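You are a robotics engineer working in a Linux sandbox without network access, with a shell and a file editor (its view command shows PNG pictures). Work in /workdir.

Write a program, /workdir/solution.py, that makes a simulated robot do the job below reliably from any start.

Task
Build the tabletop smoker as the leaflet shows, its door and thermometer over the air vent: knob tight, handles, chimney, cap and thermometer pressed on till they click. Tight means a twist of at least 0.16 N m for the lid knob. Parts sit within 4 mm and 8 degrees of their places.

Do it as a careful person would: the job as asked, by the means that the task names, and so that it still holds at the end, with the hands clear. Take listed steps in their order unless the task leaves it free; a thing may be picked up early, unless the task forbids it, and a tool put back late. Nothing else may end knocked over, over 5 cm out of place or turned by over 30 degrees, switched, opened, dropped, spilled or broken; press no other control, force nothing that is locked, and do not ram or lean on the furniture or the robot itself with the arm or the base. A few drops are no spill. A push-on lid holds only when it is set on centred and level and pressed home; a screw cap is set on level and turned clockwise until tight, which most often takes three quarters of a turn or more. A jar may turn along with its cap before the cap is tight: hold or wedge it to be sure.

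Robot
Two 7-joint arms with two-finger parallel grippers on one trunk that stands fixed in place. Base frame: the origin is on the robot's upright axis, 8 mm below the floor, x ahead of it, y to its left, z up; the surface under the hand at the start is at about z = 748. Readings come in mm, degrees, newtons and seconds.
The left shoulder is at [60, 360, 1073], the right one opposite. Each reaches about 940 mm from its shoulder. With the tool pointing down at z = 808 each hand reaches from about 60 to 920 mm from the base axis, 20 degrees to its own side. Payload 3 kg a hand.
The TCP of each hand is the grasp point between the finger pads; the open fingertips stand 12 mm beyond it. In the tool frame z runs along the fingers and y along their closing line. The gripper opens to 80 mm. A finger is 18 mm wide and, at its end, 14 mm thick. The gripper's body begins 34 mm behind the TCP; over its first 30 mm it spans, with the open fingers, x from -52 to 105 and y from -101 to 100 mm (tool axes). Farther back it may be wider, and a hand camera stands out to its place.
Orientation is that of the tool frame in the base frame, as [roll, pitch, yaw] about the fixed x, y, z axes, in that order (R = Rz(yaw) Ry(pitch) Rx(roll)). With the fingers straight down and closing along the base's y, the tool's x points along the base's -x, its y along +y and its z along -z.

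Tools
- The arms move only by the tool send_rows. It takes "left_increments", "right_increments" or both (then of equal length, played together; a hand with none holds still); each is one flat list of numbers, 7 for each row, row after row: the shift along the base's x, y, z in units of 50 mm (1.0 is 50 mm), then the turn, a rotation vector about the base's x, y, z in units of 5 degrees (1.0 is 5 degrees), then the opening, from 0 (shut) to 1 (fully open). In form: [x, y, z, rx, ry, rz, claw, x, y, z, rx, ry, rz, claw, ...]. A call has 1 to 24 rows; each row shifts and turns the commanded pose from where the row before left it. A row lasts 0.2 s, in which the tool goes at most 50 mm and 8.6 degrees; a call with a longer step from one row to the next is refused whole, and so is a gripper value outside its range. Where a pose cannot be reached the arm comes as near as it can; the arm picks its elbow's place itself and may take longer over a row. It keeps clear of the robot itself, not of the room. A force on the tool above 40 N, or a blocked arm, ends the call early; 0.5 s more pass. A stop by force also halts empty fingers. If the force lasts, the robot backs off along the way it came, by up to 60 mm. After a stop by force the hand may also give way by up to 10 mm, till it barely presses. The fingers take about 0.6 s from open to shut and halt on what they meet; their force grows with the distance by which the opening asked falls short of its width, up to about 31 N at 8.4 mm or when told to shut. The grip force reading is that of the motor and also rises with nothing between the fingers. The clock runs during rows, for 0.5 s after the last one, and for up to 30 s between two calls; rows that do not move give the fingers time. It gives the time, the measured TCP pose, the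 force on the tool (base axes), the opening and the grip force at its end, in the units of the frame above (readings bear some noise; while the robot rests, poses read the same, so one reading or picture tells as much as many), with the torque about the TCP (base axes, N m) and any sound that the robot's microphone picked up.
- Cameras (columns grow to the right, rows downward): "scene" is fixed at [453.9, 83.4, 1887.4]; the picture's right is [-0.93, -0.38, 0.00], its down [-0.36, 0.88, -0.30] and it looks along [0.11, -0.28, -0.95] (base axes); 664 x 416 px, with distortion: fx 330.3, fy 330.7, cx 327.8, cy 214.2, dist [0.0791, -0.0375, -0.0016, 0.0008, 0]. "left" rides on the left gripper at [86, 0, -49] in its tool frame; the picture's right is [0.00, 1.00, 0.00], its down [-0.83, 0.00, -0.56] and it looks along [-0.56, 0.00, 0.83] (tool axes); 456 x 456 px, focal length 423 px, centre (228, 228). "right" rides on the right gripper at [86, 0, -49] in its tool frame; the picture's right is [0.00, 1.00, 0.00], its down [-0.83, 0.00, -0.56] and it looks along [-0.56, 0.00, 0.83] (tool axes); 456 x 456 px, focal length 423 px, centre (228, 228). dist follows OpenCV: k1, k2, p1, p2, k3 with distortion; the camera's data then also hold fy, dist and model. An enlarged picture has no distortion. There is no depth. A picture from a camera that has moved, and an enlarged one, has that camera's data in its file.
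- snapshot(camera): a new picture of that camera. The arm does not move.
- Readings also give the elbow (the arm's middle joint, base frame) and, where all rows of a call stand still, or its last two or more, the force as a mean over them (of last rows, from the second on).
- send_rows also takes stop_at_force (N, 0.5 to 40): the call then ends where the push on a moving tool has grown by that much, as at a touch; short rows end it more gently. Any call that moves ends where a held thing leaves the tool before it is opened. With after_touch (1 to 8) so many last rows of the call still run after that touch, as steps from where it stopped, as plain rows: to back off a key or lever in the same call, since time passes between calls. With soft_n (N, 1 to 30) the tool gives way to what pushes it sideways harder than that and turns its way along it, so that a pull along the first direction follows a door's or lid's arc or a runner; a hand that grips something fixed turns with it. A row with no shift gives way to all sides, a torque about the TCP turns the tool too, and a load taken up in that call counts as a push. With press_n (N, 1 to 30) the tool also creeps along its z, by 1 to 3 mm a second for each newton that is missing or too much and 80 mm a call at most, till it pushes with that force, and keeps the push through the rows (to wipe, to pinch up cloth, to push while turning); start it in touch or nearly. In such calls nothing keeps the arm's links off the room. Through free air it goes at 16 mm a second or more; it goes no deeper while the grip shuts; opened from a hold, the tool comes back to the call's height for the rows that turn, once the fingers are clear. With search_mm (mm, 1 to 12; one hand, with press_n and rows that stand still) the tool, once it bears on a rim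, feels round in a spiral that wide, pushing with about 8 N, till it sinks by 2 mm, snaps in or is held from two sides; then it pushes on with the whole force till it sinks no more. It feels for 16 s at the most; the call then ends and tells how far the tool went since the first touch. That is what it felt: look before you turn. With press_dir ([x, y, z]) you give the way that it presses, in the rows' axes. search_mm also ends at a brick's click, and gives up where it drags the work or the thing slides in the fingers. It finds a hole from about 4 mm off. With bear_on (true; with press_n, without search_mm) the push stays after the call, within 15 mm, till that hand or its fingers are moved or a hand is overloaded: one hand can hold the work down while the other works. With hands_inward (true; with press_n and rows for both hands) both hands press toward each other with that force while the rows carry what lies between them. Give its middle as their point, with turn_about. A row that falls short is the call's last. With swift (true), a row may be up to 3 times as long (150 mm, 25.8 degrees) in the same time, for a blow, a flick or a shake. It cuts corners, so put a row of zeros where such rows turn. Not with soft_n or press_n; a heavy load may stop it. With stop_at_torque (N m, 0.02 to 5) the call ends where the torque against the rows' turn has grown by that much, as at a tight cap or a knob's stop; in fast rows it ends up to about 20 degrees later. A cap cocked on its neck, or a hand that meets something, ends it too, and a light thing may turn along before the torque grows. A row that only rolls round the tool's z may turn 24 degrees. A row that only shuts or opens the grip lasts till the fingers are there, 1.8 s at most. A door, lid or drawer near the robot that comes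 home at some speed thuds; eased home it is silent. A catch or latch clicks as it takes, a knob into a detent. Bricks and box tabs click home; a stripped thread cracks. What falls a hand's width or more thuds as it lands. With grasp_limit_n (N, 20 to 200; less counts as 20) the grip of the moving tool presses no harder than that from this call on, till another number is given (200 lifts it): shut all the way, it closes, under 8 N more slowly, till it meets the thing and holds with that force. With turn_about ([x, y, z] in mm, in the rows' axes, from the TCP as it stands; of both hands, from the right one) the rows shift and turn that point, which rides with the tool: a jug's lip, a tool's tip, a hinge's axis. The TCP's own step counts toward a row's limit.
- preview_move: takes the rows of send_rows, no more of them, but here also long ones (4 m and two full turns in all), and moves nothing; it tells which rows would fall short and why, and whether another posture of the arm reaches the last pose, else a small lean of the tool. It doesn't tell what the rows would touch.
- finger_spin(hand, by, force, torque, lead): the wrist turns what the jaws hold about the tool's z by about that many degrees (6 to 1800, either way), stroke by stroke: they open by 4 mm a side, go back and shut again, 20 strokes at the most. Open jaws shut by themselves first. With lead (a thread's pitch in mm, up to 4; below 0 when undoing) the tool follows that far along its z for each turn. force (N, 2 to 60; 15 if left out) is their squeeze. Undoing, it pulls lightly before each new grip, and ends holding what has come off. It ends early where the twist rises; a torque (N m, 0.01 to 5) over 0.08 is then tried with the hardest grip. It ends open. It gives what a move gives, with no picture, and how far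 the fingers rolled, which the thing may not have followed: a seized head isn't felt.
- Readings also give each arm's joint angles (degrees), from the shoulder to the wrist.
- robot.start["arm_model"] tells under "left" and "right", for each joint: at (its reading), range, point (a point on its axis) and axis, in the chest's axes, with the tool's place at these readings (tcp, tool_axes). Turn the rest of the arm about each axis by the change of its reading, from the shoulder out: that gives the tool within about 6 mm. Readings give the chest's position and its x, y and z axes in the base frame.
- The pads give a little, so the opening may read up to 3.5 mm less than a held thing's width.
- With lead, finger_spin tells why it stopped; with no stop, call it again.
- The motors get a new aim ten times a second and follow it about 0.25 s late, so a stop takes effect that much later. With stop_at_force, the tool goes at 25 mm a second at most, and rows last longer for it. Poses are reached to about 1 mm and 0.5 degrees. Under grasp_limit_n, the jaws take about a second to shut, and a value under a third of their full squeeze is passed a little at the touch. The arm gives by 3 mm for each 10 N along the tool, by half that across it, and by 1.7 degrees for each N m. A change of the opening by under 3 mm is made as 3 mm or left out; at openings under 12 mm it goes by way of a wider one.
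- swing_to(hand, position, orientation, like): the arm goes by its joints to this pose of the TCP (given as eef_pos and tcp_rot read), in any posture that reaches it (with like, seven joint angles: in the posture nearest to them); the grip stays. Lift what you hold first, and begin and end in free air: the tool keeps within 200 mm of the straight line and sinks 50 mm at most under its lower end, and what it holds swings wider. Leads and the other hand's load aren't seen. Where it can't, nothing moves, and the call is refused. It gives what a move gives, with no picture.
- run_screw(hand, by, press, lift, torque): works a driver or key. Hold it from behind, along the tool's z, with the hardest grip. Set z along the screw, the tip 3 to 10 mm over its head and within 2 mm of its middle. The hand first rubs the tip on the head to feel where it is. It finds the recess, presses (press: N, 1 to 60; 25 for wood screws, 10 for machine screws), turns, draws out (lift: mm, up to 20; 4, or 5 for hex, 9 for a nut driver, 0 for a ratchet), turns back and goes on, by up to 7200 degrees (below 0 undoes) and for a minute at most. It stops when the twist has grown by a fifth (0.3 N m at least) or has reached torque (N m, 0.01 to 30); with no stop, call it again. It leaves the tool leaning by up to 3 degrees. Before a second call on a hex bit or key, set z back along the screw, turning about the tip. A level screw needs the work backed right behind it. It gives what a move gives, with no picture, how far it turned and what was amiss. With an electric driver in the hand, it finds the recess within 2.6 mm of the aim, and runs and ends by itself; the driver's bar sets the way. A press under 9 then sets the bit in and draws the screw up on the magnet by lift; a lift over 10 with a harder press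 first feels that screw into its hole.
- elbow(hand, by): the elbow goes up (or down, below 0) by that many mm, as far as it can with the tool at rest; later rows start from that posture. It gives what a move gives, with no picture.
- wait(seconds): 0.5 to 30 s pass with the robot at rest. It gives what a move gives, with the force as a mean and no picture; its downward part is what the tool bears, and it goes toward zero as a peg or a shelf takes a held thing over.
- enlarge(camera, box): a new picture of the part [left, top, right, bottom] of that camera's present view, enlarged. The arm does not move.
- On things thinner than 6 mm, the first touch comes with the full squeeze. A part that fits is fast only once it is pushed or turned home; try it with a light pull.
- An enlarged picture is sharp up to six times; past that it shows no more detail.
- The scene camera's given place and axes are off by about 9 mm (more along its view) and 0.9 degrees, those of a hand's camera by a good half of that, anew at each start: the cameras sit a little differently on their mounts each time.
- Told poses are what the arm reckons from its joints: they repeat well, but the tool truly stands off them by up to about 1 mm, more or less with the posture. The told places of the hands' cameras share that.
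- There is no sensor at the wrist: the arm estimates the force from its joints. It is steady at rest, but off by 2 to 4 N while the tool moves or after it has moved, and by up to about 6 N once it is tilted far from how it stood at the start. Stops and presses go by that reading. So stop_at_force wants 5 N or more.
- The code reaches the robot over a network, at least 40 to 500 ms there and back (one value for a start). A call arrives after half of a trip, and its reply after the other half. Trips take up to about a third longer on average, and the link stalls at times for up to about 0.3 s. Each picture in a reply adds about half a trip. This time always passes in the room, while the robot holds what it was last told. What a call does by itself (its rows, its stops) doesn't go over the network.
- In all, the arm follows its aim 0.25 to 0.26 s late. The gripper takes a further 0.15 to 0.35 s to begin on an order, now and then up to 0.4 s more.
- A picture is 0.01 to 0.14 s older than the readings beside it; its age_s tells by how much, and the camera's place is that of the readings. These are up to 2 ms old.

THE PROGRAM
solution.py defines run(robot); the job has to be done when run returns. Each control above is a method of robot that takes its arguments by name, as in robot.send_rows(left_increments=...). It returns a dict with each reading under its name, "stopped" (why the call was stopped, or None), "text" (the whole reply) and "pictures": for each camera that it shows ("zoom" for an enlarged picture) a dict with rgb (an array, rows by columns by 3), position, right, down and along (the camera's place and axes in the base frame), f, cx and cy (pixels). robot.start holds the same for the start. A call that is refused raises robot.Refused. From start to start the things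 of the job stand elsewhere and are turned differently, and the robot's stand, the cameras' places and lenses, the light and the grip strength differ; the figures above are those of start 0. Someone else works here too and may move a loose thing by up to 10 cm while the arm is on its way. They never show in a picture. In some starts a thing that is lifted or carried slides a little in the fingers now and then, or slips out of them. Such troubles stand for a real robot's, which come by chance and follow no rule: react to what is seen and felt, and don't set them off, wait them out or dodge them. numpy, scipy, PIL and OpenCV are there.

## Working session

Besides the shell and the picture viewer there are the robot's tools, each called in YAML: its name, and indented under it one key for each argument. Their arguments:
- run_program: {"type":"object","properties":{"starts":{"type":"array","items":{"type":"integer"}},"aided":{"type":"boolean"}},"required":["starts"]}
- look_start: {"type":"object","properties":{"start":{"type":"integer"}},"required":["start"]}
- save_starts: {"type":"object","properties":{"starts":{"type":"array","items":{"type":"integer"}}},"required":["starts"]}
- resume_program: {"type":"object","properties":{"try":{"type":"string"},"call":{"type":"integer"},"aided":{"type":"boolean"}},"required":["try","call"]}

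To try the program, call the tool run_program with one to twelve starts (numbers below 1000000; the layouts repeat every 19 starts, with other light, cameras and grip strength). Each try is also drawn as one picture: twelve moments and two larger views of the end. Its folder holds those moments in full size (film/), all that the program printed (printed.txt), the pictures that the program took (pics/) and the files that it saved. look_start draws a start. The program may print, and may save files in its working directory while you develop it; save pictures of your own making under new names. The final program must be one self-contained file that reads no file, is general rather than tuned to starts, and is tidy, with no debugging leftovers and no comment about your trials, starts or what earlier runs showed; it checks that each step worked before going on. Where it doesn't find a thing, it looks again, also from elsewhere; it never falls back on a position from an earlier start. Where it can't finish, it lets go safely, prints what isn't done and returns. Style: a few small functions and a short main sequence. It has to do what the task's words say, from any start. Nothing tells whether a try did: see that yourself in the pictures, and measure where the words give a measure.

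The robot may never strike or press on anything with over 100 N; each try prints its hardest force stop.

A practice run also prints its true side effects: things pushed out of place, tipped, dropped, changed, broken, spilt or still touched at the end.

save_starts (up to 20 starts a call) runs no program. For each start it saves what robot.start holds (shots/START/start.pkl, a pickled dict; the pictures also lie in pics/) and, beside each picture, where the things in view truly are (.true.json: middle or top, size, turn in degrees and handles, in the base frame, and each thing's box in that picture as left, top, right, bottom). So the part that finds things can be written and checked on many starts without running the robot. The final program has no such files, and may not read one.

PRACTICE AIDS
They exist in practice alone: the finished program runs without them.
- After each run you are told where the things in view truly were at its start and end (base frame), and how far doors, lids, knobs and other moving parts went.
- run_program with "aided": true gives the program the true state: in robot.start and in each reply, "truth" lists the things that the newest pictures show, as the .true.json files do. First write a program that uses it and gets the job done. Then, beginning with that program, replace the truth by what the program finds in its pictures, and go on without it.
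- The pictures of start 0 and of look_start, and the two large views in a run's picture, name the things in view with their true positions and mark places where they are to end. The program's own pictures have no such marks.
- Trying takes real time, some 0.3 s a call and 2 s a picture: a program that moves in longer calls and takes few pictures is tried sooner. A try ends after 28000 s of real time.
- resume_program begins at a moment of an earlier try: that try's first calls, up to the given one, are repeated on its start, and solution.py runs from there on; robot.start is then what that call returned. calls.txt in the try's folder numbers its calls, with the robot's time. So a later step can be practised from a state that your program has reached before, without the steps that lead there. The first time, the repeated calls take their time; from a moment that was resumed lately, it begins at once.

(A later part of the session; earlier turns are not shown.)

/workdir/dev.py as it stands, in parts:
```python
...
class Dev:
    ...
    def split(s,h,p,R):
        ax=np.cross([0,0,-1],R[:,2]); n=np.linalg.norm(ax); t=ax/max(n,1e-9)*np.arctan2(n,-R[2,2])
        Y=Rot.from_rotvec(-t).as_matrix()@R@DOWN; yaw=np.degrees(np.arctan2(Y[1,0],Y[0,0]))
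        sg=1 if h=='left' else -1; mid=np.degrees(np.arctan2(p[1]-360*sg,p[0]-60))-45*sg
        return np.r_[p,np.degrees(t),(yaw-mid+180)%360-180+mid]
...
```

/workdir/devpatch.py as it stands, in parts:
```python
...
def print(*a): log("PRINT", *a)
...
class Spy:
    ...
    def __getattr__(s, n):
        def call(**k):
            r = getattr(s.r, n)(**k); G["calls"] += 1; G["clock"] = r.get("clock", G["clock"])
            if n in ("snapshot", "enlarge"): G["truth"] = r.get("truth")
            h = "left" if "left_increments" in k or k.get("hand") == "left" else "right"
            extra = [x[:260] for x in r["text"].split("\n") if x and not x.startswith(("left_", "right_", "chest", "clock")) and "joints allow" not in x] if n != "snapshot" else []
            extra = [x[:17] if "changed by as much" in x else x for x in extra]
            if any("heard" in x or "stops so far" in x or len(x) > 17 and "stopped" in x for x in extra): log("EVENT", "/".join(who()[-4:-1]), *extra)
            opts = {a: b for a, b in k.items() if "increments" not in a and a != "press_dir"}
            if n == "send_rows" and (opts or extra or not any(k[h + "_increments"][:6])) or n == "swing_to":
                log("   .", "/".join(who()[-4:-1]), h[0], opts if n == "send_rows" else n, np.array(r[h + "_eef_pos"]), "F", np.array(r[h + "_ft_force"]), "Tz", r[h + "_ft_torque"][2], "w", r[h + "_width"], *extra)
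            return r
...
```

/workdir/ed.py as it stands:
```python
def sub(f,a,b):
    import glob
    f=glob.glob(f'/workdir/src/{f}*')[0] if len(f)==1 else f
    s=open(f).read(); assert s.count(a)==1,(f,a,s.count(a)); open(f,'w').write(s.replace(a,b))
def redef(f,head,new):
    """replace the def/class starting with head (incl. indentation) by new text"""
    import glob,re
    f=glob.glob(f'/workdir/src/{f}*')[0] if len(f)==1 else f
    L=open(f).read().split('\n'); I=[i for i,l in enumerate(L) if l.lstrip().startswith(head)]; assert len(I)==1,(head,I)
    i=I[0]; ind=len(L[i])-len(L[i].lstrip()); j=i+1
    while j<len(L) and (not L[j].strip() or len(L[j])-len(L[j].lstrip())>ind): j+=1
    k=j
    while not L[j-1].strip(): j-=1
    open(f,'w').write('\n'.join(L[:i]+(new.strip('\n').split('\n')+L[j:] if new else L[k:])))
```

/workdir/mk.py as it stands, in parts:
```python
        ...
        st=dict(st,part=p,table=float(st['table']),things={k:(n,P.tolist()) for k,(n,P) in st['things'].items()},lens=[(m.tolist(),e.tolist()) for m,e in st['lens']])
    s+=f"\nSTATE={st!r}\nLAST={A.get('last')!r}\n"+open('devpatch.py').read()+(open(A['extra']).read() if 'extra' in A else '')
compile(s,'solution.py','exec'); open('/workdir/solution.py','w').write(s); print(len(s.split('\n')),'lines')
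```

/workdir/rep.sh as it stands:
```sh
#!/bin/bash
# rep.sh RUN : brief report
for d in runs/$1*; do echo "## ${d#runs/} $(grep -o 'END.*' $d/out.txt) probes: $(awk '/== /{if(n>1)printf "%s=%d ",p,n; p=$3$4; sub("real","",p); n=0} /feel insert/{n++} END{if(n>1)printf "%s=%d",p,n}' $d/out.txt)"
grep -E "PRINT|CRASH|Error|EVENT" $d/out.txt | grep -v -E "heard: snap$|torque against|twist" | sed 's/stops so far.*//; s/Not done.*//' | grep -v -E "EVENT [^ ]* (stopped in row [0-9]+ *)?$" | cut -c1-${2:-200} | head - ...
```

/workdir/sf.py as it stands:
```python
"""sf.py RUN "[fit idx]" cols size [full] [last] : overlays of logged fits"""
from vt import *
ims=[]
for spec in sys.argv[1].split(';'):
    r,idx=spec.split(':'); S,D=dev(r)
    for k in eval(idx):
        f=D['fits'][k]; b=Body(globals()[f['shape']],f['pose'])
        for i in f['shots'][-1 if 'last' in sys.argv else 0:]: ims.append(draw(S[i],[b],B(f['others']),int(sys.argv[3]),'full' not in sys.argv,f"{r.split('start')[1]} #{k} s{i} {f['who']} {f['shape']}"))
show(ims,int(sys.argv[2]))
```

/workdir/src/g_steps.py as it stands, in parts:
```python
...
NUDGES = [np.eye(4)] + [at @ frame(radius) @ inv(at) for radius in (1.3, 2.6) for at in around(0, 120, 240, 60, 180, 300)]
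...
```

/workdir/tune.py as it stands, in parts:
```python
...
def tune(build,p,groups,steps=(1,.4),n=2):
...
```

```bash
cd /workdir && for n in 0 1; do echo; grep -E "turn_knob" runs/018_start$n/out.txt | sed -E "s/.*\|([0-9]+) .*turn_knob\/?([a-z]*).*\} \[ *[-0-9.]+ +[-0-9.]+ +([0-9.]+) *\] F \[ *[-0-9.]+ +[-0-9.]+ +([-0-9.]+) *\] Tz ([-0-9.]+) w ([0-9.]+)(.{0,18}).*/\2 z\3 F\4 T\5\7;/" | tr '\n' ' ' | sed 's/turn_knob \([-0-9.]\{1,5\}\)[0-9]*/=> \1\n/g; s/send //g; s/stopped in row/STOP/g' | cut -c1-330; done
```

```text
832|457 EVENT turn_knob/jaws/stay stops so far: 1, the hardest at 48 N jaws z1048. F2.3 T0.17 stops so far: 1, ; 834|458 EVENT tighten/turn_knob/stay stops so far: 1, the hardest at 48 N stay z1047.6 F19.2 T0.22 stops so far: 1, ; 838|459 EVENT install/tighten/turn_knob stops so far: 1, the hardest at 48 N  z1045.5 F22.6 T0.04 s
 876|472 EVENT turn_knob/jaws/stay stops so far: 1, the hardest at 48 N jaws z1048.6 F-0.3 T0.02 stops so far: 1, ; 877|473 EVENT tighten/turn_knob/stay stops so far: 1, the hardest at 48 N stay z1047.2 F18.3 T-0.01 stops so far: 1, ; 882|474 EVENT install/tighten/turn_knob stops so far: 1, the hardest at 48 N  z1045. F21.6 T0.0
 918|487 EVENT turn_knob/jaws/stay stops so far: 1, the hardest at 48 N jaws z1048.6 F0.4 T0.15 stops so far: 1, ; 919|488 EVENT tighten/turn_knob/stay stops so far: 1, the hardest at 48 N stay z1046.8 F18.7 T0.17 stops so far: 1, ; 924|489 EVENT install/tighten/turn_knob stops so far: 1, the hardest at 48 N  z1044.1 F18.9 T0.1 
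 950|499 EVENT turn_knob/jaws/stay stops so far: 1, the hardest at 48 N jaws z1047.2 F0. T0.06 stops so far: 1, ; 952|500 EVENT tighten/turn_knob/stay stops so far: 1, the hardest at 48 N stay z1046.5 F19. T0.0 stops so far: 1, ; 956|501 EVENT install/tighten/turn_knob stops so far: 1, the hardest at 48 N  z1043.6 F20.1 T0.05 st
 994|514 EVENT turn_knob/jaws/stay stops so far: 1, the hardest at 48 N jaws z1047.5 F0.6 T0.23 stops so far: 1, ; 995|515 EVENT tighten/turn_knob/stay stops so far: 1, the hardest at 48 N stay z1047.3 F19.4 T0.26 stops so far: 1, ; 999|516 EVENT install/tighten/turn_knob stops so far: 1, the hardest at 48 N  z1042.9 F19.6 T0.07
 1038|529 EVENT turn_knob/jaws/stay stops so far: 1, the hardest at 48 N jaws z1048.2 F0.2 T0.01 stops so far: 1, ; 1039|530 EVENT tighten/turn_knob/stay stops so far: 1, the hardest at 48 N stay z1047.7 F18.7 T-0.02 stops so far: 1, ; 1043|531 EVENT install/tighten/turn_knob stops so far: 1, the hardest at 48 N  z1047.2 F21.7 T
 1064|538 EVENT turn_knob/jaws/stay stops so far: 1, the hardest at 48 N jaws z1047.5 F-0.7 T0.1 stops so far: 1, ; 1065|539 EVENT tighten/turn_knob/stay stops so far: 1, the hardest at 48 N stay z1047.4 F18.4 T0.15 stops so far: 1, ; 1068|540 EVENT install/tighten/turn_knob stops so far: 1, the hardest at 48 N STOP 9 (right han
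 1077|547 EVENT turn_knob/jaws/stay stops so far: 1, the hardest at 48 N jaws z1048.2 F0.7 T-0.12 stops so far: 1, ; 1079|548 EVENT tighten/turn_knob/stay stops so far: 1, the hardest at 48 N stay z1047.7 F18.2 T-0.03 stops so far: 1, ; 1082|549 EVENT install/tighten/turn_knob stops so far: 1, the hardest at 48 N STOP 7 (right h
 1088|553 EVENT turn_knob/jaws/stay stops so far: 1, the hardest at 48 N jaws z1047.7 F-1.7 T0.03 stops so far: 1, ; 1090|554 EVENT tighten/turn_knob/stay stops so far: 1, the hardest at 48 N stay z1047.1 F19.1 T0.14 stops so far: 1, ; 1093|555 EVENT install/tighten/turn_knob stops so far: 1, the hardest at 48 N STOP 10 (right h
 1102|562 EVENT turn_knob/jaws/stay stops so far: 1, the hardest at 48 N jaws z1046.9 F0.6 T-0.08 stops so far: 1, ; 1104|563 EVENT tighten/turn_knob/stay stops so far: 1, the hardest at 48 N stay z1046.8 F20. T-0.02 stops so far: 1, ; 1107|564 EVENT install/tighten/turn_knob stops so far: 1, the hardest at 48 N STOP 7 (right ha
 1124|577 EVENT turn_knob/jaws/stay stops so far: 1, the hardest at 48 N jaws z1047.8 F-0.8 T0.0 stops so far: 1, ; 1125|578 EVENT tighten/turn_knob/stay stops so far: 1, the hardest at 48 N stay z1047.2 F18.7 T0.06 stops so far: 1, ; 1126|579 EVENT install/tighten/turn_knob stops so far: 1, the hardest at 48 N STOP 3 (right han
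 1133|584 EVENT turn_knob/jaws/stay stops so far: 1, the hardest at 48 N jaws z1047.7 F-0.4 T0.07 stops so far: 1, ; 1135|585 EVENT tighten/turn_knob/stay stops so far: 1, the hardest at 48 N stay z1047.2 F19.2 T0.25 stops so far: 1, ; 1138|586 EVENT install/tighten/turn_knob stops so far: 1, the hardest at 48 N STOP 10 (right h
 1147|593 EVENT turn_knob/jaws/stay stops so far: 1, the hardest at 48 N jaws z1047.6 F1.2 T0.06 stops so far: 1, ; 1148|594 EVENT tighten/turn_knob/stay stops so far: 1, the hardest at 48 N stay z1047.4 F18.5 T0.13 stops so far: 1, ; 1151|595 EVENT install/tighten/turn_knob stops so far: 1, the hardest at 48 N STOP 9 (right han
 1161|602 EVENT turn_knob/jaws/stay stops so far: 1, the hardest at 48 N jaws z1047.7 F-0.7 T-0.03 stops so far: 1, ; 1162|603 EVENT tighten/turn_knob/stay stops so far: 1, the hardest at 48 N stay z1047.4 F19.8 T0.06 stops so far: 1, ; 1165|604 EVENT install/tighten/turn_knob stops so far: 1, the hardest at 48 N STOP 8 (right h
 1174|611 EVENT turn_knob/jaws/stay stops so far: 1, the hardest at 48 N jaws z1048.2 F0.2 T0.18 stops so far: 1, ; 1176|612 EVENT tighten/turn_knob/stay stops so far: 1, the hardest at 48 N stay z1048. F19.5 T0.24 stops so far: 1, ; 1180|613 EVENT install/tighten/turn_knob stops so far: 1, the hardest at 48 N STOP 11 (right han
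 1189|620 EVENT turn_knob/jaws/stay stops so far: 1, the hardest at 48 N jaws z1047.3 F-0.1 T0.01 stops so far: 1, ; 1190|621 EVENT tighten/turn_knob/stay stops so far: 1, the hardest at 48 N stay z1047.1 F19.3 T0.04 stops so far: 1, ; 1194|622 EVENT install/tighten/turn_knob stops so far: 1, the hardest at 48 N STOP 9 (right ha
 1200|626 EVENT turn_knob/jaws/stay stops so far: 1, the hardest at 48 N jaws z1048.1 F-0.6 T0.03 stops so far: 1, ; 1202|627 EVENT tighten/turn_knob/stay stops so far: 1, the hardest at 48 N stay z1047.1 F19.1 T0.07 stops so far: 1, ; 1202|628 EVENT install/tighten/turn_knob stops so far: 1, the hardest at 48 N STOP 3 (right ha
 1212|635 EVENT turn_knob/jaws/stay stops so far: 1, the hardest at 48 N jaws z1048.5 F-0.8 T0.2 stops so far: 1, ; 1213|636 EVENT tighten/turn_knob/stay stops so far: 1, the hardest at 48 N stay z1047.3 F18.3 T0.23 stops so far: 1, ; 1216|637 EVENT install/tighten/turn_knob stops so far: 1, the hardest at 48 N STOP 10 (right ha
 1226|644 EVENT turn_knob/jaws/stay stops so far: 1, the hardest at 48 N jaws z1047.9 F-0.8 T0.13 stops so far: 1, ; 1227|645 EVENT tighten/turn_knob/stay stops so far: 1, the hardest at 48 N stay z1047.2 F18.6 T0.18 stops so far: 1, ; 1230|646 EVENT install/tighten/turn_knob stops so far: 1, the hardest at 48 N STOP 9 (right ha
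 1239|653 EVENT turn_knob/jaws/stay stops so far: 1, the hardest at 48 N jaws z1047.7 F0.6 T0.04 stops so far: 1, ; 1241|654 EVENT tighten/turn_knob/stay stops so far: 1, the hardest at 48 N stay z1047.2 F18.9 T0.09 stops so far: 1, ; 1244|655 EVENT install/tighten/turn_knob stops so far: 1, the hardest at 48 N STOP 9 (right han
 1259|665 EVENT turn_knob/jaws/stay stops so far: 1, the hardest at 48 N jaws z1047.7 F0.8 T0.11 stops so far: 1, ; 1260|666 EVENT tighten/turn_knob/stay stops so far: 1, the hardest at 48 N stay z1047.4 F19.9 T0.2 stops so far: 1, ; 1263|667 EVENT install/tighten/turn_knob stops so far: 1, the hardest at 48 N STOP 10 (right han
 1272|674 EVENT turn_knob/jaws/stay stops so far: 1, the hardest at 48 N jaws z1048.6 F-0.5 T-0.02 stops so far: 1, ; 1274|675 EVENT tighten/turn_knob/stay stops so far: 1, the hardest at 48 N stay z1047.2 F19.8 T0.15 stops so far: 1, ; 1275|676 EVENT install/tighten/turn_knob stops so far: 1, the hardest at 48 N STOP 3 (right h
 1281|680 EVENT turn_knob/jaws/stay stops so far: 1, the hardest at 48 N jaws z1047.5 F-0.2 T0.12 stops so far: 1, ; 1283|681 EVENT tighten/turn_knob/stay stops so far: 1, the hardest at 48 N stay z1047.4 F19.1 T0.19 stops so far: 1, ; 1286|682 EVENT install/tighten/turn_knob stops so far: 1, the hardest at 48 N STOP 7 (right ha
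 1295|689 EVENT turn_knob/jaws/stay stops so far: 1, the hardest at 48 N jaws z1048.4 F-0.2 T-0.04 stops so far: 1, ; 1296|690 EVENT tighten/turn_knob/stay stops so far: 1, the hardest at 48 N stay z1047.4 F17.9 T0.14 stops so far: 1, ; 1299|691 EVENT install/tighten/turn_knob stops so far: 1, the hardest at 48 N STOP 8 (right h
 1308|698 EVENT turn_knob/jaws/stay stops so far: 1, the hardest at 48 N jaws z1048.4 F0.6 T0.2 stops so far: 1, ; 1310|699 EVENT tighten/turn_knob/stay stops so far: 1, the hardest at 48 N stay z1047.3 F17.7 T0.27 stops so far: 1, ; 1313|700 EVENT install/tighten/turn_knob stops so far: 1, the hardest at 48 N STOP 10 (right han
 1322|707 EVENT turn_knob/jaws/stay stops so far: 1, the hardest at 48 N jaws z1047.3 F-0.3 T0.07 stops so far: 1, ; 1323|708 EVENT tighten/turn_knob/stay stops so far: 1, the hardest at 48 N stay z1047.1 F19. T0.1 stops so far: 1, ; 1325|709 EVENT install/tighten/turn_knob stops so far: 1, the hardest at 48 N STOP 3 (right hand
 1333|716 EVENT turn_knob/jaws/stay stops so far: 1, the hardest at 48 N jaws z1048.2 F-0.8 T0.09 stops so far: 1, ; 1335|717 EVENT tighten/turn_knob/stay stops so far: 1, the hardest at 48 N stay z1047.1 F18.4 T0.22 stops so far: 1, ; 1338|718 EVENT install/tighten/turn_knob stops so far: 1, the hardest at 48 N STOP 9 (right ha
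 1347|725 EVENT turn_knob/jaws/stay stops so far: 1, the hardest at 48 N jaws z1047.5 F0.4 T0.07 stops so far: 1, ; 1348|726 EVENT tighten/turn_knob/stay stops so far: 1, the hardest at 48 N stay z1047.2 F19.6 T0.13 stops so far: 1, ; 1351|727 EVENT install/tighten/turn_knob stops so far: 1, the hardest at 48 N STOP 9 (right han
 1360|734 EVENT turn_knob/jaws/stay stops so far: 1, the hardest at 48 N jaws z1048.4 F-0.1 T0.04 stops so far: 1, ; 1362|735 EVENT tighten/turn_knob/stay stops so far: 1, the hardest at 48 N stay z1047.3 F17.9 T0.12 stops so far: 1, ; 1364|736 EVENT install/tighten/turn_knob stops so far: 1, the hardest at 48 N STOP 9 (right ha
 1374|743 EVENT turn_knob/jaws/stay stops so far: 1, the hardest at 48 N jaws z1048.8 F-0.7 T0.07 stops so far: 1, ; 1375|744 EVENT tighten/turn_knob/stay stops so far: 1, the hardest at 48 N stay z1047.2 F18.6 T0.08 stops so far: 1, ; 1376|745 EVENT install/tighten/turn_knob stops so far: 1, the hardest at 48 N STOP 3 (right ha
 1388|753 EVENT turn_knob/jaws/stay stops so far: 1, the hardest at 48 N jaws z1048.6 F-0.1 T0.19 stops so far: 1, ; 1390|754 EVENT tighten/turn_knob/stay stops so far: 1, the hardest at 48 N stay z1047.4 F17.9 T0.24 stops so far: 1, ; 1393|755 EVENT install/tighten/turn_knob stops so far: 1, the hardest at 48 N STOP 10 (right h
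 1402|762 EVENT turn_knob/jaws/stay stops so far: 1, the hardest at 48 N jaws z1048. F0.2 T0.14 stops so far: 1, ; 1404|763 EVENT tighten/turn_knob/stay stops so far: 1, the hardest at 48 N stay z1046.9 F18.8 T0.16 stops so far: 1, ; 1407|764 EVENT install/tighten/turn_knob stops so far: 1, the hardest at 48 N STOP 9 (right hand
 1416|771 EVENT turn_knob/jaws/stay stops so far: 1, the hardest at 48 N jaws z1047.4 F0.2 T0.2 stops so far: 1, ; 1418|772 EVENT tighten/turn_knob/stay stops so far: 1, the hardest at 48 N stay z1047.3 F19.5 T0.21 stops so far: 1, ; 1421|773 EVENT install/tighten/turn_knob stops so far: 1, the hardest at 48 N STOP 10 (right han
 1430|780 EVENT turn_knob/jaws/stay stops so far: 1, the hardest at 48 N jaws z1047.6 F-1.2 T0.04 stops so far: 1, ; 1431|781 EVENT tighten/turn_knob/stay stops so far: 1, the hardest at 48 N stay z1047.2 F19.6 T0.14 stops so far: 1, ; 1434|782 EVENT install/tighten/turn_knob stops so far: 1, the hardest at 48 N STOP 9 (right ha
 1440|786 EVENT turn_knob/jaws/stay stops so far: 1, the hardest at 48 N jaws z1047.6 F-0.5 T-0.01 stops so far: 1, ; 1442|787 EVENT tighten/turn_knob/stay stops so far: 1, the hardest at 48 N stay z1047.3 F18.2 T0.07 stops so far: 1, ; 1444|788 EVENT install/tighten/turn_knob stops so far: 1, the hardest at 48 N STOP 8 (right h
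 1454|795 EVENT turn_knob/jaws/stay stops so far: 1, the hardest at 48 N jaws z1047.2 F0.7 T0.09 stops so far: 1, ; 1456|796 EVENT tighten/turn_knob/stay stops so far: 1, the hardest at 48 N stay z1047.1 F20.3 T0.13 stops so far: 1, ; 1461|797 EVENT install/tighten/turn_knob stops so far: 1, the hardest at 48 N  z1041.6 F19.6 T0
 1473|804 EVENT turn_knob/jaws/stay stops so far: 1, the hardest at 48 N jaws z1047.7 F0.2 T0.06 stops so far: 1, ; 1475|805 EVENT tighten/turn_knob/stay stops so far: 1, the hardest at 48 N stay z1047.3 F20.1 T0.27 stops so far: 1, ; 1478|806 EVENT install/tighten/turn_knob stops so far: 1, the hardest at 48 N STOP 10 (right ha
 1487|813 EVENT turn_knob/jaws/stay stops so far: 1, the hardest at 48 N jaws z1047.3 F1.7 T0.05 stops so far: 1, ; 1488|814 EVENT tighten/turn_knob/stay stops so far: 1, the hardest at 48 N stay z1047.2 F19.1 T0.1 stops so far: 1, ; 1491|815 EVENT install/tighten/turn_knob stops so far: 1, the hardest at 48 N STOP 9 (right hand
 1500|822 EVENT turn_knob/jaws/stay stops so far: 1, the hardest at 48 N jaws z1047.7 F0. T0.05 stops so far: 1, ; 1502|823 EVENT tighten/turn_knob/stay stops so far: 1, the hardest at 48 N stay z1047.4 F19. T0.16 stops so far: 1, ; 1505|824 EVENT install/tighten/turn_knob stops so far: 1, the hardest at 48 N STOP 8 (right hand)
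 1511|828 EVENT turn_knob/jaws/stay stops so far: 1, the hardest at 48 N jaws z1047.8 F-1.1 T0.13 stops so far: 1, ; 1513|829 EVENT tighten/turn_knob/stay stops so far: 1, the hardest at 48 N stay z1047.4 F18.9 T0.27 stops so far: 1, ; 1516|830 EVENT install/tighten/turn_knob stops so far: 1, the hardest at 48 N STOP 9 (right ha
 

jaws z1045.7 F0.5 T-0.06; stay z1044.9 F18.9 T-0.03;  z1044.2 F20.4 T0.15;  z1044.1 F20. T0.09;  z1044. F20.6 T0.06;  z1043.8 F18.6 T0.05;  z1043.6 F21.2 T-0.04;  z1043.5 F21.2 T0.0; stay z1043.5 F2.6 T0.02; jaws z1042.3 F0.2 T-0.03; 865|481   => 0.03
 jaws z1045.6 F-1.3 T0.04; stay z1045. F18.1 T0.05;  z1043.4 F21. T0.02;  z1043.2 F20.5 T0.0;  z1043.2 F19.7 T0.04;  z1042.9 F20.8 T0.02;  z1042.8 F20.9 T0.01;  z1042.7 F19.3 T0.04; stay z1042.7 F2.1 T0.05; jaws z1040.6 F-0.8 T-0.02; 909|496   => 0.06
 jaws z1046.2 F-0.4 T0.03; stay z1045.5 F18.6 T0.07;  z1042.5 F20. T-0.01;  z1042.3 F20.6 T0.03;  z1042.3 F19.2 T-0.12;  z1042.1 F18.5 T-0.03;  z1042. F21.2 T0.08;  z1041.8 F21.7 T0.01; stay z1041.9 F2.6 T0.0; jaws z1041.1 F0.9 T-0.06; 953|511   => 0.069
 jaws z1046.3 F-1.1 T0.1; stay z1046. F18. T0.05;  z1042. F20.7 T0.06;  z1041.8 F19.4 T0.08;  z1041.7 F19.3 T-0.05;  z1041.4 F17.4 T-0.08;  z1041.2 F21.5 T0.1;  z1041.1 F18.5 T0.09; stay z1041.1 F2.2 T0.11; jaws z1039.3 F-0.6 T0.05; 993|524   => 0.039
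 jaws z1046.4 F-1.3 T0.02; stay z1046.2 F20. T0.05;  z1041.4 F17.4 T0.1;  z1041.1 F19.1 T0.09;  z1041. F18.9 T-0.06;  z1040.9 F19.6 T-0.03;  z1040.7 F21.5 T-0.1;  z1040.6 F21. T0.04; stay z1040.6 F2.7 T0.04; jaws z1039. F0. T-0.05; 1035|536   => 0.09
 jaws z1046.3 F-0.1 T-0.06; stay z1046.1 F19.2 T-0.06; 1052|541 EVENT install/tighten/turn_knob STOP 14 (left hand): the torque grew by the amount asked; the commanded pose is now the measured one  z1042.5 F-1.6 T-0.11 STOP 14; stay z1042.5 F2.9 T-0.09; jaws z1042.5 F-2. T-0.1; 1055|543   => -0.00
 jaws z1046.6 F-0.4 T-0.07; stay z1046.2 F18.9 T-0.07; 1065|549 EVENT install/tighten/turn_knob STOP 8 (left hand): the torque grew by the amount asked; the commanded pose is now the measured one  z1040.3 F0. T0.08 STOP 8 ; stay z1040.2 F1.6 T0.15; jaws z1039.2 F-0.8 T0.04; 1068|551   => 0.04
 jaws z1046.6 F-0.9 T-0.04; stay z1046.1 F18.7 T0.09; 1079|558 EVENT install/tighten/turn_knob STOP 12 (left hand): the torque grew by the amount asked; the commanded pose is now the measured one  z1040.3 F-0.8 T0.05 STOP 12; stay z1040.3 F1.7 T0.09; jaws z1038.3 F-1.6 T0.04; 1082|560   => 0.010
 jaws z1046.7 F-0.3 T-0.15; stay z1046.2 F18.8 T-0.19; 1092|567 EVENT install/tighten/turn_knob STOP 4 (left hand): the torque grew by the amount asked; the commanded pose is now the measured one  z1043.3 F0.7 T0.03 STOP 4 ; stay z1043.4 F2.6 T0.1; jaws z1042.4 F0.4 T0.01; 1095|569   => 0.019
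 jaws z1045.8 F-1.9 T-0.12; stay z1045.7 F19.2 T-0.14; 1103|576 EVENT install/tighten/turn_knob STOP 4 (left hand): the torque grew by the amount asked; the commanded pose is now the measured one  z1041.9 F-0.7 T0.1 STOP 4 ; stay z1041.8 F2.2 T0.08; jaws z1039.5 F-0.4 T0.04; 1106|578   => 0.060
 jaws z1046. F-2. T-0.01; stay z1045.8 F18.9 T-0.04; 1121|589 EVENT install/tighten/turn_knob STOP 5 (left hand): the torque grew by the amount asked; the commanded pose is now the measured one  z1040.7 F-1. T0.0 STOP 5 ; stay z1040.7 F1.8 T0.0; jaws z1038.6 F-0.9 T-0.01; 1124|591   => 0.01
 jaws z1046.6 F-1.1 T0.09; stay z1046. F18.7 T0.06; 1134|598 EVENT install/tighten/turn_knob STOP 7 (left hand): the torque grew by the amount asked; the commanded pose is now the measured one  z1040.6 F2.6 T0.11 STOP 7 ; stay z1040.6 F2.3 T0.08; jaws z1040.5 F-0.4 T0.09; 1138|600   => 0.020
 jaws z1045.1 F-0.5 T0.03; stay z1044.5 F18.8 T0.03; 1146|607 EVENT install/tighten/turn_knob STOP 4 (left hand): the torque grew by the amount asked; the commanded pose is now the measured one  z1040.4 F1.3 T-0.01 STOP 4 ; stay z1040.4 F0.9 T-0.02; jaws z1040.5 F0.6 T-0.02; 1149|609   => 0.01
 jaws z1046.7 F-1.3 T-0.19; stay z1046.3 F17.9 T-0.19; 1158|616 EVENT install/tighten/turn_knob STOP 3 (left hand): the torque grew by the amount asked; the commanded pose is now the measured one  z1044.4 F0.3 T-0.1 STOP 3 ; stay z1044.4 F2.5 T-0.08; jaws z1043.3 F0.7 T-0.11; 1161|618   => 0.009
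 jaws z1046.8 F-1.5 T-0.04; stay z1046. F18.8 T-0.05; 1170|625 EVENT install/tighten/turn_knob STOP 5 (left hand): the torque grew by the amount asked; the commanded pose is now the measured one  z1040.5 F0.9 T0.12 STOP 5 ; stay z1040.5 F2.5 T0.16; jaws z1039.6 F0.1 T0.14; 1173|627   => -0.02
 jaws z1046.1 F-1.9 T-0.15; stay z1045.9 F19.3 T-0.14; 1181|634 EVENT install/tighten/turn_knob STOP 3 (left hand): the torque grew by the amount asked; the commanded pose is now the measured one  z1042.6 F-2.4 T0.1 STOP 3 ; stay z1042.6 F3.3 T0.1; jaws z1042.7 F-2.6 T0.11; 1185|636   => -0.00
 jaws z1046.2 F-1.7 T-0.06; stay z1045.8 F18.7 T-0.01; 1193|643 EVENT install/tighten/turn_knob STOP 3 (left hand): the torque grew by the amount asked; the commanded pose is now the measured one  z1044.3 F-2.4 T0.0 STOP 3 ; stay z1044.3 F3.8 T0.04; jaws z1044.4 F-2.4 T-0.04; 1196|645   => 0.04
 jaws z1046.1 F-0.7 T0.15; stay z1046. F18.7 T0.18; 1207|652 EVENT install/tighten/turn_knob STOP 10 (left hand): the torque grew by the amount asked; the commanded pose is now the measured one  z1040.4 F1.4 T0.0 STOP 10; stay z1040.4 F1.6 T-0.07; jaws z1040.4 F1.1 T-0.05; 1210|654   => 0.05
 jaws z1045.9 F-3. T-0.12; stay z1045.6 F19.4 T-0.03; 1219|661 EVENT install/tighten/turn_knob STOP 3 (left hand): the torque grew by the amount asked; the commanded pose is now the measured one  z1041.6 F-0.7 T0.08 STOP 3 ; stay z1041.6 F3.9 T0.09; jaws z1041.6 F-1.1 T0.1; 1222|663   => -0.02
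 jaws z1046.1 F-1.9 T-0.11; stay z1045.9 F19.1 T-0.04; 1230|670 EVENT install/tighten/turn_knob STOP 3 (left hand): the torque grew by the amount asked; the commanded pose is now the measured one  z1044.5 F-0.7 T-0.02 STOP 3 ; stay z1044.5 F2.3 T-0.01; jaws z1042.6 F-0.6 T0.09; 1233|672   => -0.11
 jaws z1046.2 F-1. T0.07; stay z1046.1 F20. T0.11; 1251|685 EVENT install/tighten/turn_knob STOP 9 (left hand): the torque grew by the amount asked; the commanded pose is now the measured one  z1040.4 F1.9 T0.22 STOP 9 ; stay z1040.4 F2.7 T0.25; jaws z1039.3 F0.5 T0.27; 1254|687   => -0.05
 jaws z1046.2 F-1.1 T0.03; stay z1046. F19.6 T0.1; 1263|693 EVENT install/tighten/turn_knob STOP 8 (left hand): the torque grew by the amount asked; the commanded pose is now the measured one  z1040.3 F0.4 T0.07 STOP 8 ; stay z1040.3 F2.4 T0.08; jaws z1040.3 F-0.6 T0.05; 1267|695   => 0.020
 jaws z1047.1 F0.8 T-0.17; stay z1047. F18.6 T-0.09; 1277|702 EVENT install/tighten/turn_knob STOP 6 (left hand): the torque grew by the amount asked; the commanded pose is now the measured one  z1040.5 F-1.4 T0.14 STOP 6 ; stay z1040.5 F2.8 T0.08; jaws z1040.6 F-2.2 T0.14; 1280|704   => 0.0
 jaws z1046.7 F-1.8 T-0.03; stay z1046.6 F19.4 T0.01; 1290|711 EVENT install/tighten/turn_knob STOP 8 (left hand): the torque grew by the amount asked; the commanded pose is now the measured one  z1040.5 F-0.1 T-0.06 STOP 8 ; stay z1040.5 F1.8 T-0.07; jaws z1039.5 F-0.7 T-0.09; 1293|713   => 0.03
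 jaws z1046.3 F-1.5 T-0.03; stay z1046.1 F19.6 T0.02; 1303|720 EVENT install/tighten/turn_knob STOP 8 (left hand): the torque grew by the amount asked; the commanded pose is now the measured one  z1040.4 F0.2 T-0.16 STOP 8 ; stay z1040.4 F2.2 T-0.16; jaws z1038.3 F-1.2 T-0.04; 1306|722   => -0.12
 jaws z1046.2 F-0.7 T-0.13; stay z1046.1 F18.8 T-0.08; 1315|729 EVENT install/tighten/turn_knob STOP 3 (left hand): the torque grew by the amount asked; the commanded pose is now the measured one  z1044.8 F-0.4 T0.04 STOP 3 ; stay z1044.7 F2.8 T0.04; jaws z1042.8 F0.3 T0.11; 1318|731   => -0.07
 jaws z1046.4 F-0.6 T-0.05; stay z1046.2 F18.8 T-0.01; 1327|738 EVENT install/tighten/turn_knob STOP 7 (left hand): the torque grew by the amount asked; the commanded pose is now the measured one  z1040.3 F0.8 T0.09 STOP 7 ; stay z1040.3 F2.2 T0.07; jaws z1038.9 F-0.1 T0.01; 1330|740   => 0.08
 jaws z1046. F-0.1 T0.03; stay z1045.8 F19.4 T0.06; 1340|747 EVENT install/tighten/turn_knob STOP 7 (left hand): the torque grew by the amount asked; the commanded pose is now the measured one  z1040.4 F0.7 T0.03 STOP 7 ; stay z1040.4 F2.5 T0.02; jaws z1039.6 F0.6 T0.07; 1343|749   => -0.04
 jaws z1046.1 F-0.2 T-0.03; stay z1045.9 F19.3 T-0.02; 1352|756 EVENT install/tighten/turn_knob STOP 8 (left hand): the torque grew by the amount asked; the commanded pose is now the measured one  z1040.3 F1. T-0.08 STOP 8 ; stay z1040.3 F2.6 T-0.1; jaws z1039.5 F-0.5 T-0.01; 1356|758   => -0.07
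 jaws z1046.3 F0.5 T-0.13; stay z1046.1 F20.1 T-0.09; 1366|765 EVENT install/tighten/turn_knob STOP 7 (left hand): the torque grew by the amount asked; the commanded pose is now the measured one  z1040.5 F0.1 T0.07 STOP 7 ; stay z1040.6 F1.6 T0.06; jaws z1039.3 F-0.6 T0.03; 1369|767   => 0.040
 jaws z1046. F0.8 T0.0; stay z1045.9 F18.9 T0.03; 1387|780 EVENT install/tighten/turn_knob STOP 7 (left hand): the torque grew by the amount asked; the commanded pose is now the measured one  z1040.3 F1.2 T-0.02 STOP 7 ; stay z1040.3 F1. T-0.03; jaws z1040.1 F0.6 T0.01; 1390|782   => -0.03
 jaws z1045.9 F0. T-0.13; stay z1045.8 F19.5 T-0.07; 1399|789 EVENT install/tighten/turn_knob STOP 7 (left hand): the torque grew by the amount asked; the commanded pose is now the measured one  z1040.3 F1.1 T0.04 STOP 7 ; stay z1040.4 F3.4 T0.02; jaws z1039.4 F1. T0.02; 1402|791   => 0.02
 jaws z1046.3 F-0.8 T0.08; stay z1046.1 F18.9 T0.1; 1412|798 EVENT install/tighten/turn_knob STOP 8 (left hand): the torque grew by the amount asked; the commanded pose is now the measured one  z1040.5 F0.5 T-0.13 STOP 8 ; stay z1040.5 F2.7 T-0.16; jaws z1039.5 F0.9 T-0.14; 1415|800   => 0.010
 jaws z1046.8 F-0.6 T-0.09; stay z1046.4 F18.7 T-0.05; 1424|807 EVENT install/tighten/turn_knob STOP 6 (left hand): the torque grew by the amount asked; the commanded pose is now the measured one  z1040.3 F0.5 T-0.01 STOP 6 ; stay z1040.3 F2.3 T-0.01; jaws z1039.4 F0.4 T-0.03; 1428|809   => 0.019
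 jaws z1046.7 F-1.1 T-0.06; stay z1046. F19.1 T0.05; 1437|816 EVENT install/tighten/turn_knob STOP 7 (left hand): the torque grew by the amount asked; the commanded pose is now the measured one  z1040.3 F-0.5 T-0.12 STOP 7 ; stay z1040.3 F2.5 T-0.06; jaws z1038.4 F-1. T0.0; 1440|818   => -0.12
 jaws z1046.6 F-1.3 T0.04; stay z1046. F18.8 T0.03; 1450|825 EVENT install/tighten/turn_knob STOP 7 (left hand): the torque grew by the amount asked; the commanded pose is now the measured one  z1040.3 F1.4 T-0.11 STOP 7 ; stay z1040.3 F1. T-0.1; jaws z1040.3 F0.7 T-0.1; 1453|827   => -0.00
 jaws z1045.8 F-0.7 T-0.02; stay z1045.7 F18.6 T0.02; 1460|831 EVENT install/tighten/turn_knob STOP 7 (left hand): the torque grew by the amount asked; the commanded pose is now the measured one  z1040.3 F-0.1 T-0.14 STOP 7 ; stay z1040.4 F1.8 T-0.19; jaws z1039.4 F-1.1 T-0.12; 1463|833   => -0.02
 jaws z1046.2 F-0.6 T0.04; stay z1046. F18.6 T0.08; 1473|840 EVENT install/tighten/turn_knob STOP 8 (left hand): the torque grew by the amount asked; the commanded pose is now the measured one  z1040.4 F1.7 T-0.03 STOP 8 ; stay z1040.4 F3. T0.0; jaws z1039.8 F0.1 T0.0; 1476|842   => -0.03
 jaws z1047.1 F-1.1 T-0.07; stay z1045.9 F19. T-0.01; 1485|849 EVENT install/tighten/turn_knob STOP 6 (left hand): the torque grew by the amount asked; the commanded pose is now the measured one  z1040.2 F0.1 T0.15 STOP 6 ; stay z1040.2 F1.7 T0.1; jaws z1039.4 F-0.3 T0.15; 1488|851   => 0.0
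 jaws z1045.6 F0.4 T0.06; stay z1045.4 F19.3 T0.05; 1498|858 EVENT install/tighten/turn_knob STOP 6 (left hand): the torque grew by the amount asked; the commanded pose is now the measured one  z1040.5 F0.9 T0.0 STOP 6 ; stay z1040.2 F1.5 T0.09; jaws z1040. F1.2 T0.07; 1501|860   => -0.07
 
```

```bash
cd /workdir
python3 - <<'E'
from ed import *
sub('devpatch.py','''if any("heard" in x or "stops so far" in x or len(x) > 17 and "stopped" in x for x in extra)''','''extra = [x.replace("; the commanded pose is now the measured one", "") for x in extra if "stops so far" not in x]
            if any("heard" in x or len(x) > 17 and "stopped" in x for x in extra)''')
E
awk -F'|' '$1>=154 && $1<=175 || $1>=608 && $1<=625' runs/018_start2/out.txt | grep -v EVENT | cut -c1-190 | head -c 2500; echo; grep -B7 -m1 "stops so far" runs/018_start0/out.txt | cut -c1-230; echo; grep -E "feel insert|IN |HOLD" runs/018_start3/out.txt | sed -n '/HOLD left/,/IN left/p' | cut -c1-100 | head -c 1600
```

```text
155|59    . reach/feel/follow l {'stop_at_force': 6} [472.8 116.2 784.5] F [-0.8 -0.2  0.7] Tz -0.28 w 22.1
155|59   feel reach off [ 0.  -0.   0.2]
157|60    . take/jaws/stay l {} [472.7 116.1 784.6] F [-1.   0.3  0.4] Tz -0.31 w 3.4
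159|61    . take/move/follow l {} [471.9 116.2 816.3] F [ 0.4 -0.6 -0.7] Tz 0.0 w 0.0 stopped in row 5 (left hand): the held thing left the tool; the commanded pose is now the measured one
161|62    . let_go/jaws/stay l {} [472.  116.2 816.1] F [ 2.1 -0.1 -1.3] Tz -0.1 w 18.0
162|63 PRINT basket: the left hand was stopped: stopped in row 5 (left hand): the held thing left the tool; the commanded pose is now the measured one
162|63   is_seated False [-143.8  188.9  -39.4    0.1    0.   -28.1]
162|63   choose_grasp left grip 0 tilt 0 j3 43.8
612|300    . reach/feel/follow r {'stop_at_force': 6} [ 856.4 -395.7  785.5] F [-1.8 -0.2  1.8] Tz -0.01 w 28.4
612|300   feel reach off [0.3 0.  0.6]
614|302    . take/jaws/stay r {} [ 856.1 -395.6  785.4] F [-1.4  0.3  2.1] Tz -0.02 w 15.1
616|303   take w 15.1
618|304    . travel/move/follow r {} [ 856.3 -395.3  904.9] F [-0.9 -0.2  0.8] Tz 0.11 w 0.0 stopped in row 5 (right hand): the held thing left the tool; the commanded pose is now the measur
620|305    . let_go/jaws/stay r {} [ 856.3 -395.2  904.7] F [-0.4 -0.5  0. ] Tz 0.07 w 20.0
622|306 PRINT right handle: the right hand was stopped: stopped in row 5 (right hand): the held thing left the tool; the commanded pose is now the measured one
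622|306   is_seated False [ -70.  -341.2 -174.2   -1.4    1.5  -41.9]
622|306   choose_grasp right grip 1 tilt 24 j3 2.3

755|414   fit#99 line_up BARREL [68, 72] [-0.  -0.2  0.   0.   0.  -0. ] at [ 648.7 -296.1  835.6  -26.6] score [0.14, 0.0]
755|414   line_up HOLD lid [-0.  0.  0. -0.  0. -0.]
757|415    . reach/feel/follow r {'stop_at_force': 6} [ 648.6 -296.  1041.9] F [ 0.2  0.4 -2.9] Tz 0.13 w 5.1
757|415   feel reach off [-0.1 -0.  -0.2]
759|416    . insert/feel/follow r {'stop_at_force': 6} [ 648.5 -296.2 1030.6] F [ 1.3 -0.5  1.6] Tz 0.26 w 5.1
759|416   feel insert off [-0.2 -0.2  2.5]
759|416   insert IN lid [-0.1 -0.2  0.5  0.   0.  -0.1]
761|417 EVENT let_go/jaws/stay stops so far: 1, the hardest at 48 N stopped in row 1 (right hand): the force on the tool passed its limit at 48 N (the readings are from after the stop); the commanded pose is now the measured one

473|227   line_up HOLD left handle [0.1 0.2 0.7 0.3 0.7 0.2]
485|236   line_up HOLD left handle [0.1 0.2 0.7 0.3 0.7 0.2]
494|242   feel insert off [ 0.3  0.6 14.3]
500|247   line_up HOLD left handle [ 0.1 -0.4  1.  -0.2  1.1 -0.6]
509|253   feel insert off [-0.2  0.2 14.5]
515|259   line_up HOLD left handle [ 0.1 -0.4  1.  -0.2  1.1 -0.6]
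525|265   feel insert off [-0.   0.5 14.6]
531|271   line_up HOLD left handle [ 0.1 -0.4  1.  -0.2  1.1 -0.6]
540|277   feel insert off [ 0.2  0.9 14.6]
545|282   line_up HOLD left handle [ 0.1 -0.4  1.  -0.2  1.1 -0.6]
555|288   feel insert off [-0.   0.3 14.4]
561|294   line_up HOLD left handle [ 0.1 -0.4  1.  -0.2  1.1 -0.6]
571|300   feel insert off [ 0.4  0.2 14.3]
577|306   line_up HOLD left handle [ 0.1 -0.4  1.  -0.2  1.1 -0.6]
587|312   feel insert off [-0.1  0.3 14.1]
593|318   line_up HOLD left handle [ 0.1 -0.4  1.  -0.2  1.1 -0.6]
602|323   feel insert off [-0.6  0.5  2.4]
602|323   insert IN left handle [ 2.  -0.2  0.3 -0.1  0.2  0.1]
```

```bash
cd /workdir && cat > st.py <<'E'
"""st.py RUN : per part, over the starts: in-hand correction, pose at the end of the insertion, seat check"""
import sys,glob,re,numpy as np,collections
np.set_printoptions(precision=1,suppress=True,linewidth=200)
R=collections.defaultdict(lambda:collections.defaultdict(list))
for d in sum((glob.glob(f'runs/{r}*') for r in sys.argv[1:]),[]):
    for l in open(d+'/out.txt'):
        if ' == ' in l: p=l.split(' == ')[1].split(' real')[0]
        v=lambda: np.array(l.split('[')[-1].split(']')[0].split(),float)
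        if 'HOLD' in l: h=v()
        if ' IN ' in l: R[p]['hold'].append(h[:3]); R[p]['z'].append(v()[2:3])
        if 'is_seated True' in l: R[p]['seat'].append(v()[[0,1,5]])
for p,r in R.items(): print(p,len(r['z']),*(f'{k} {np.median(x,0)}±{np.abs(x-np.median(x,0)).max(0)}' for k,x in r.items()))
E
python3 st.py 018; for n in 0 1; do grep -E " == |locate BARREL" runs/018_start$n/out.txt | sed -E 's/.* == ([a-z ]+) real.*/\1:/; s/.* at \[ *([-0-9.]+) +([-0-9.]+) +[-0-9.]+ +([-0-9.]+) *\].*/(\1 \2 \3)/' | tr '\n' ' ' | head -c 700; echo; done
```

```text
basket 4 hold [ 0.5 -0.9  0.8]±[0.7 2.5 0.9] z [0.7]±[0.7] seat [ 0.2  0.8 -0.2]±[0.8 1.9 1.9]
chunk 4 hold [0.  0.  0.2]±[0.2 1.7 0.7] z [0.3]±[0.7] seat [ 0.2 -0.1  0. ]±[0.3 1.1 0.2]
barrel 4 hold [-1.4  0.3 -0.5]±[1.2 2.5 0.5] z [0.2]±[0.5] seat [-0.4 -0.9 -0.7]±[0.9 1.8 1.2]
door 4 hold [0.4 0.  0.2]±[0.8 1.2 0.5] z [0.3]±[0.6] seat [0.8 0.1 0.2]±[0.7 0.8 1.2]
left handle 4 hold [ 0.5 -0.3  1.4]±[0.8 0.4 0.6] z [1.8]±[1.9] seat [-0.1 -0.1  0.2]±[1.8 1.5 0.8]
right handle 3 hold [0.6 0.1 0.8]±[0.7 0.1 0.3] z [1.6]±[1.5] seat [-0.1  0.2  0. ]±[1.  0.6 1.1]
pan 3 hold [-0.2  0.   0. ]±[0.2 0.5 0.7] z [0.1]±[0.1] seat [-0.5  0.  -0.6]±[0.8 0.6 0.9]
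grate 3 hold [0. 0. 0.]±[0.4 0.  0.2] z [0.6]±[0.3] seat [ 0.6 -0.7  0.1]±[0.6 0.9 0.3]
lid 3 hold [-0.1  0.   0. ]±[0.5 0.4 0.8] z [0.4]±[0.3] seat [ 0.   0.5 -0.4]±[2.1 1.  0.3]
knob 3 hold [0.5 0.6 0.4]±[0.7 0.6 0.3] z [4.1]±[0.8] seat [0. 0. 0.]±[0. 0. 0.]
basket: chunk: barrel: (904.7 -170.6 -54.1) (904.8 -170.6 -54.1) (925.5 -237.3 -54.3) (925. -237.5 -54.3) (647.2 -297.5 -26.5) door: (647.8 -297.6 -26.5) (648. -297.3 -26.7) left handle: (647.5 -297.6 -26.5) (647.3 -297.6 -26.5) right handle: (647.8 -297.3 -26.5) (648.3 -296.7 -26.5) pan: (647.9 -296.9 -26.5) (648.3 -296.4 -26.5) grate: (648.1 -296.8 -26.5) (648.2 -296.4 -26.6) lid: (648.1 -296.6 -26.5) (649.4 -298.3 -26.9) knob: 
basket: chunk: barrel: (693.6 310. 10.6) (693.9 310.7 10.5) (720.4 55. 5.9) door: (721.6 54.2 5.9) (721.2 53.5 5.8) left handle: (721.5 53.8 6.) (720.3 55.5 6.2) right handle: (721.4 54.4 6.2) (721.5 55.2 6.1) pan: (721.7 55.3 5.9) (721.7 55.5 6.) grate: (720.9 56.6 6.) (720.3 56.6 6.) lid: (721.7 55.7 6.1) (721.8 55.4 6.) knob: 
```

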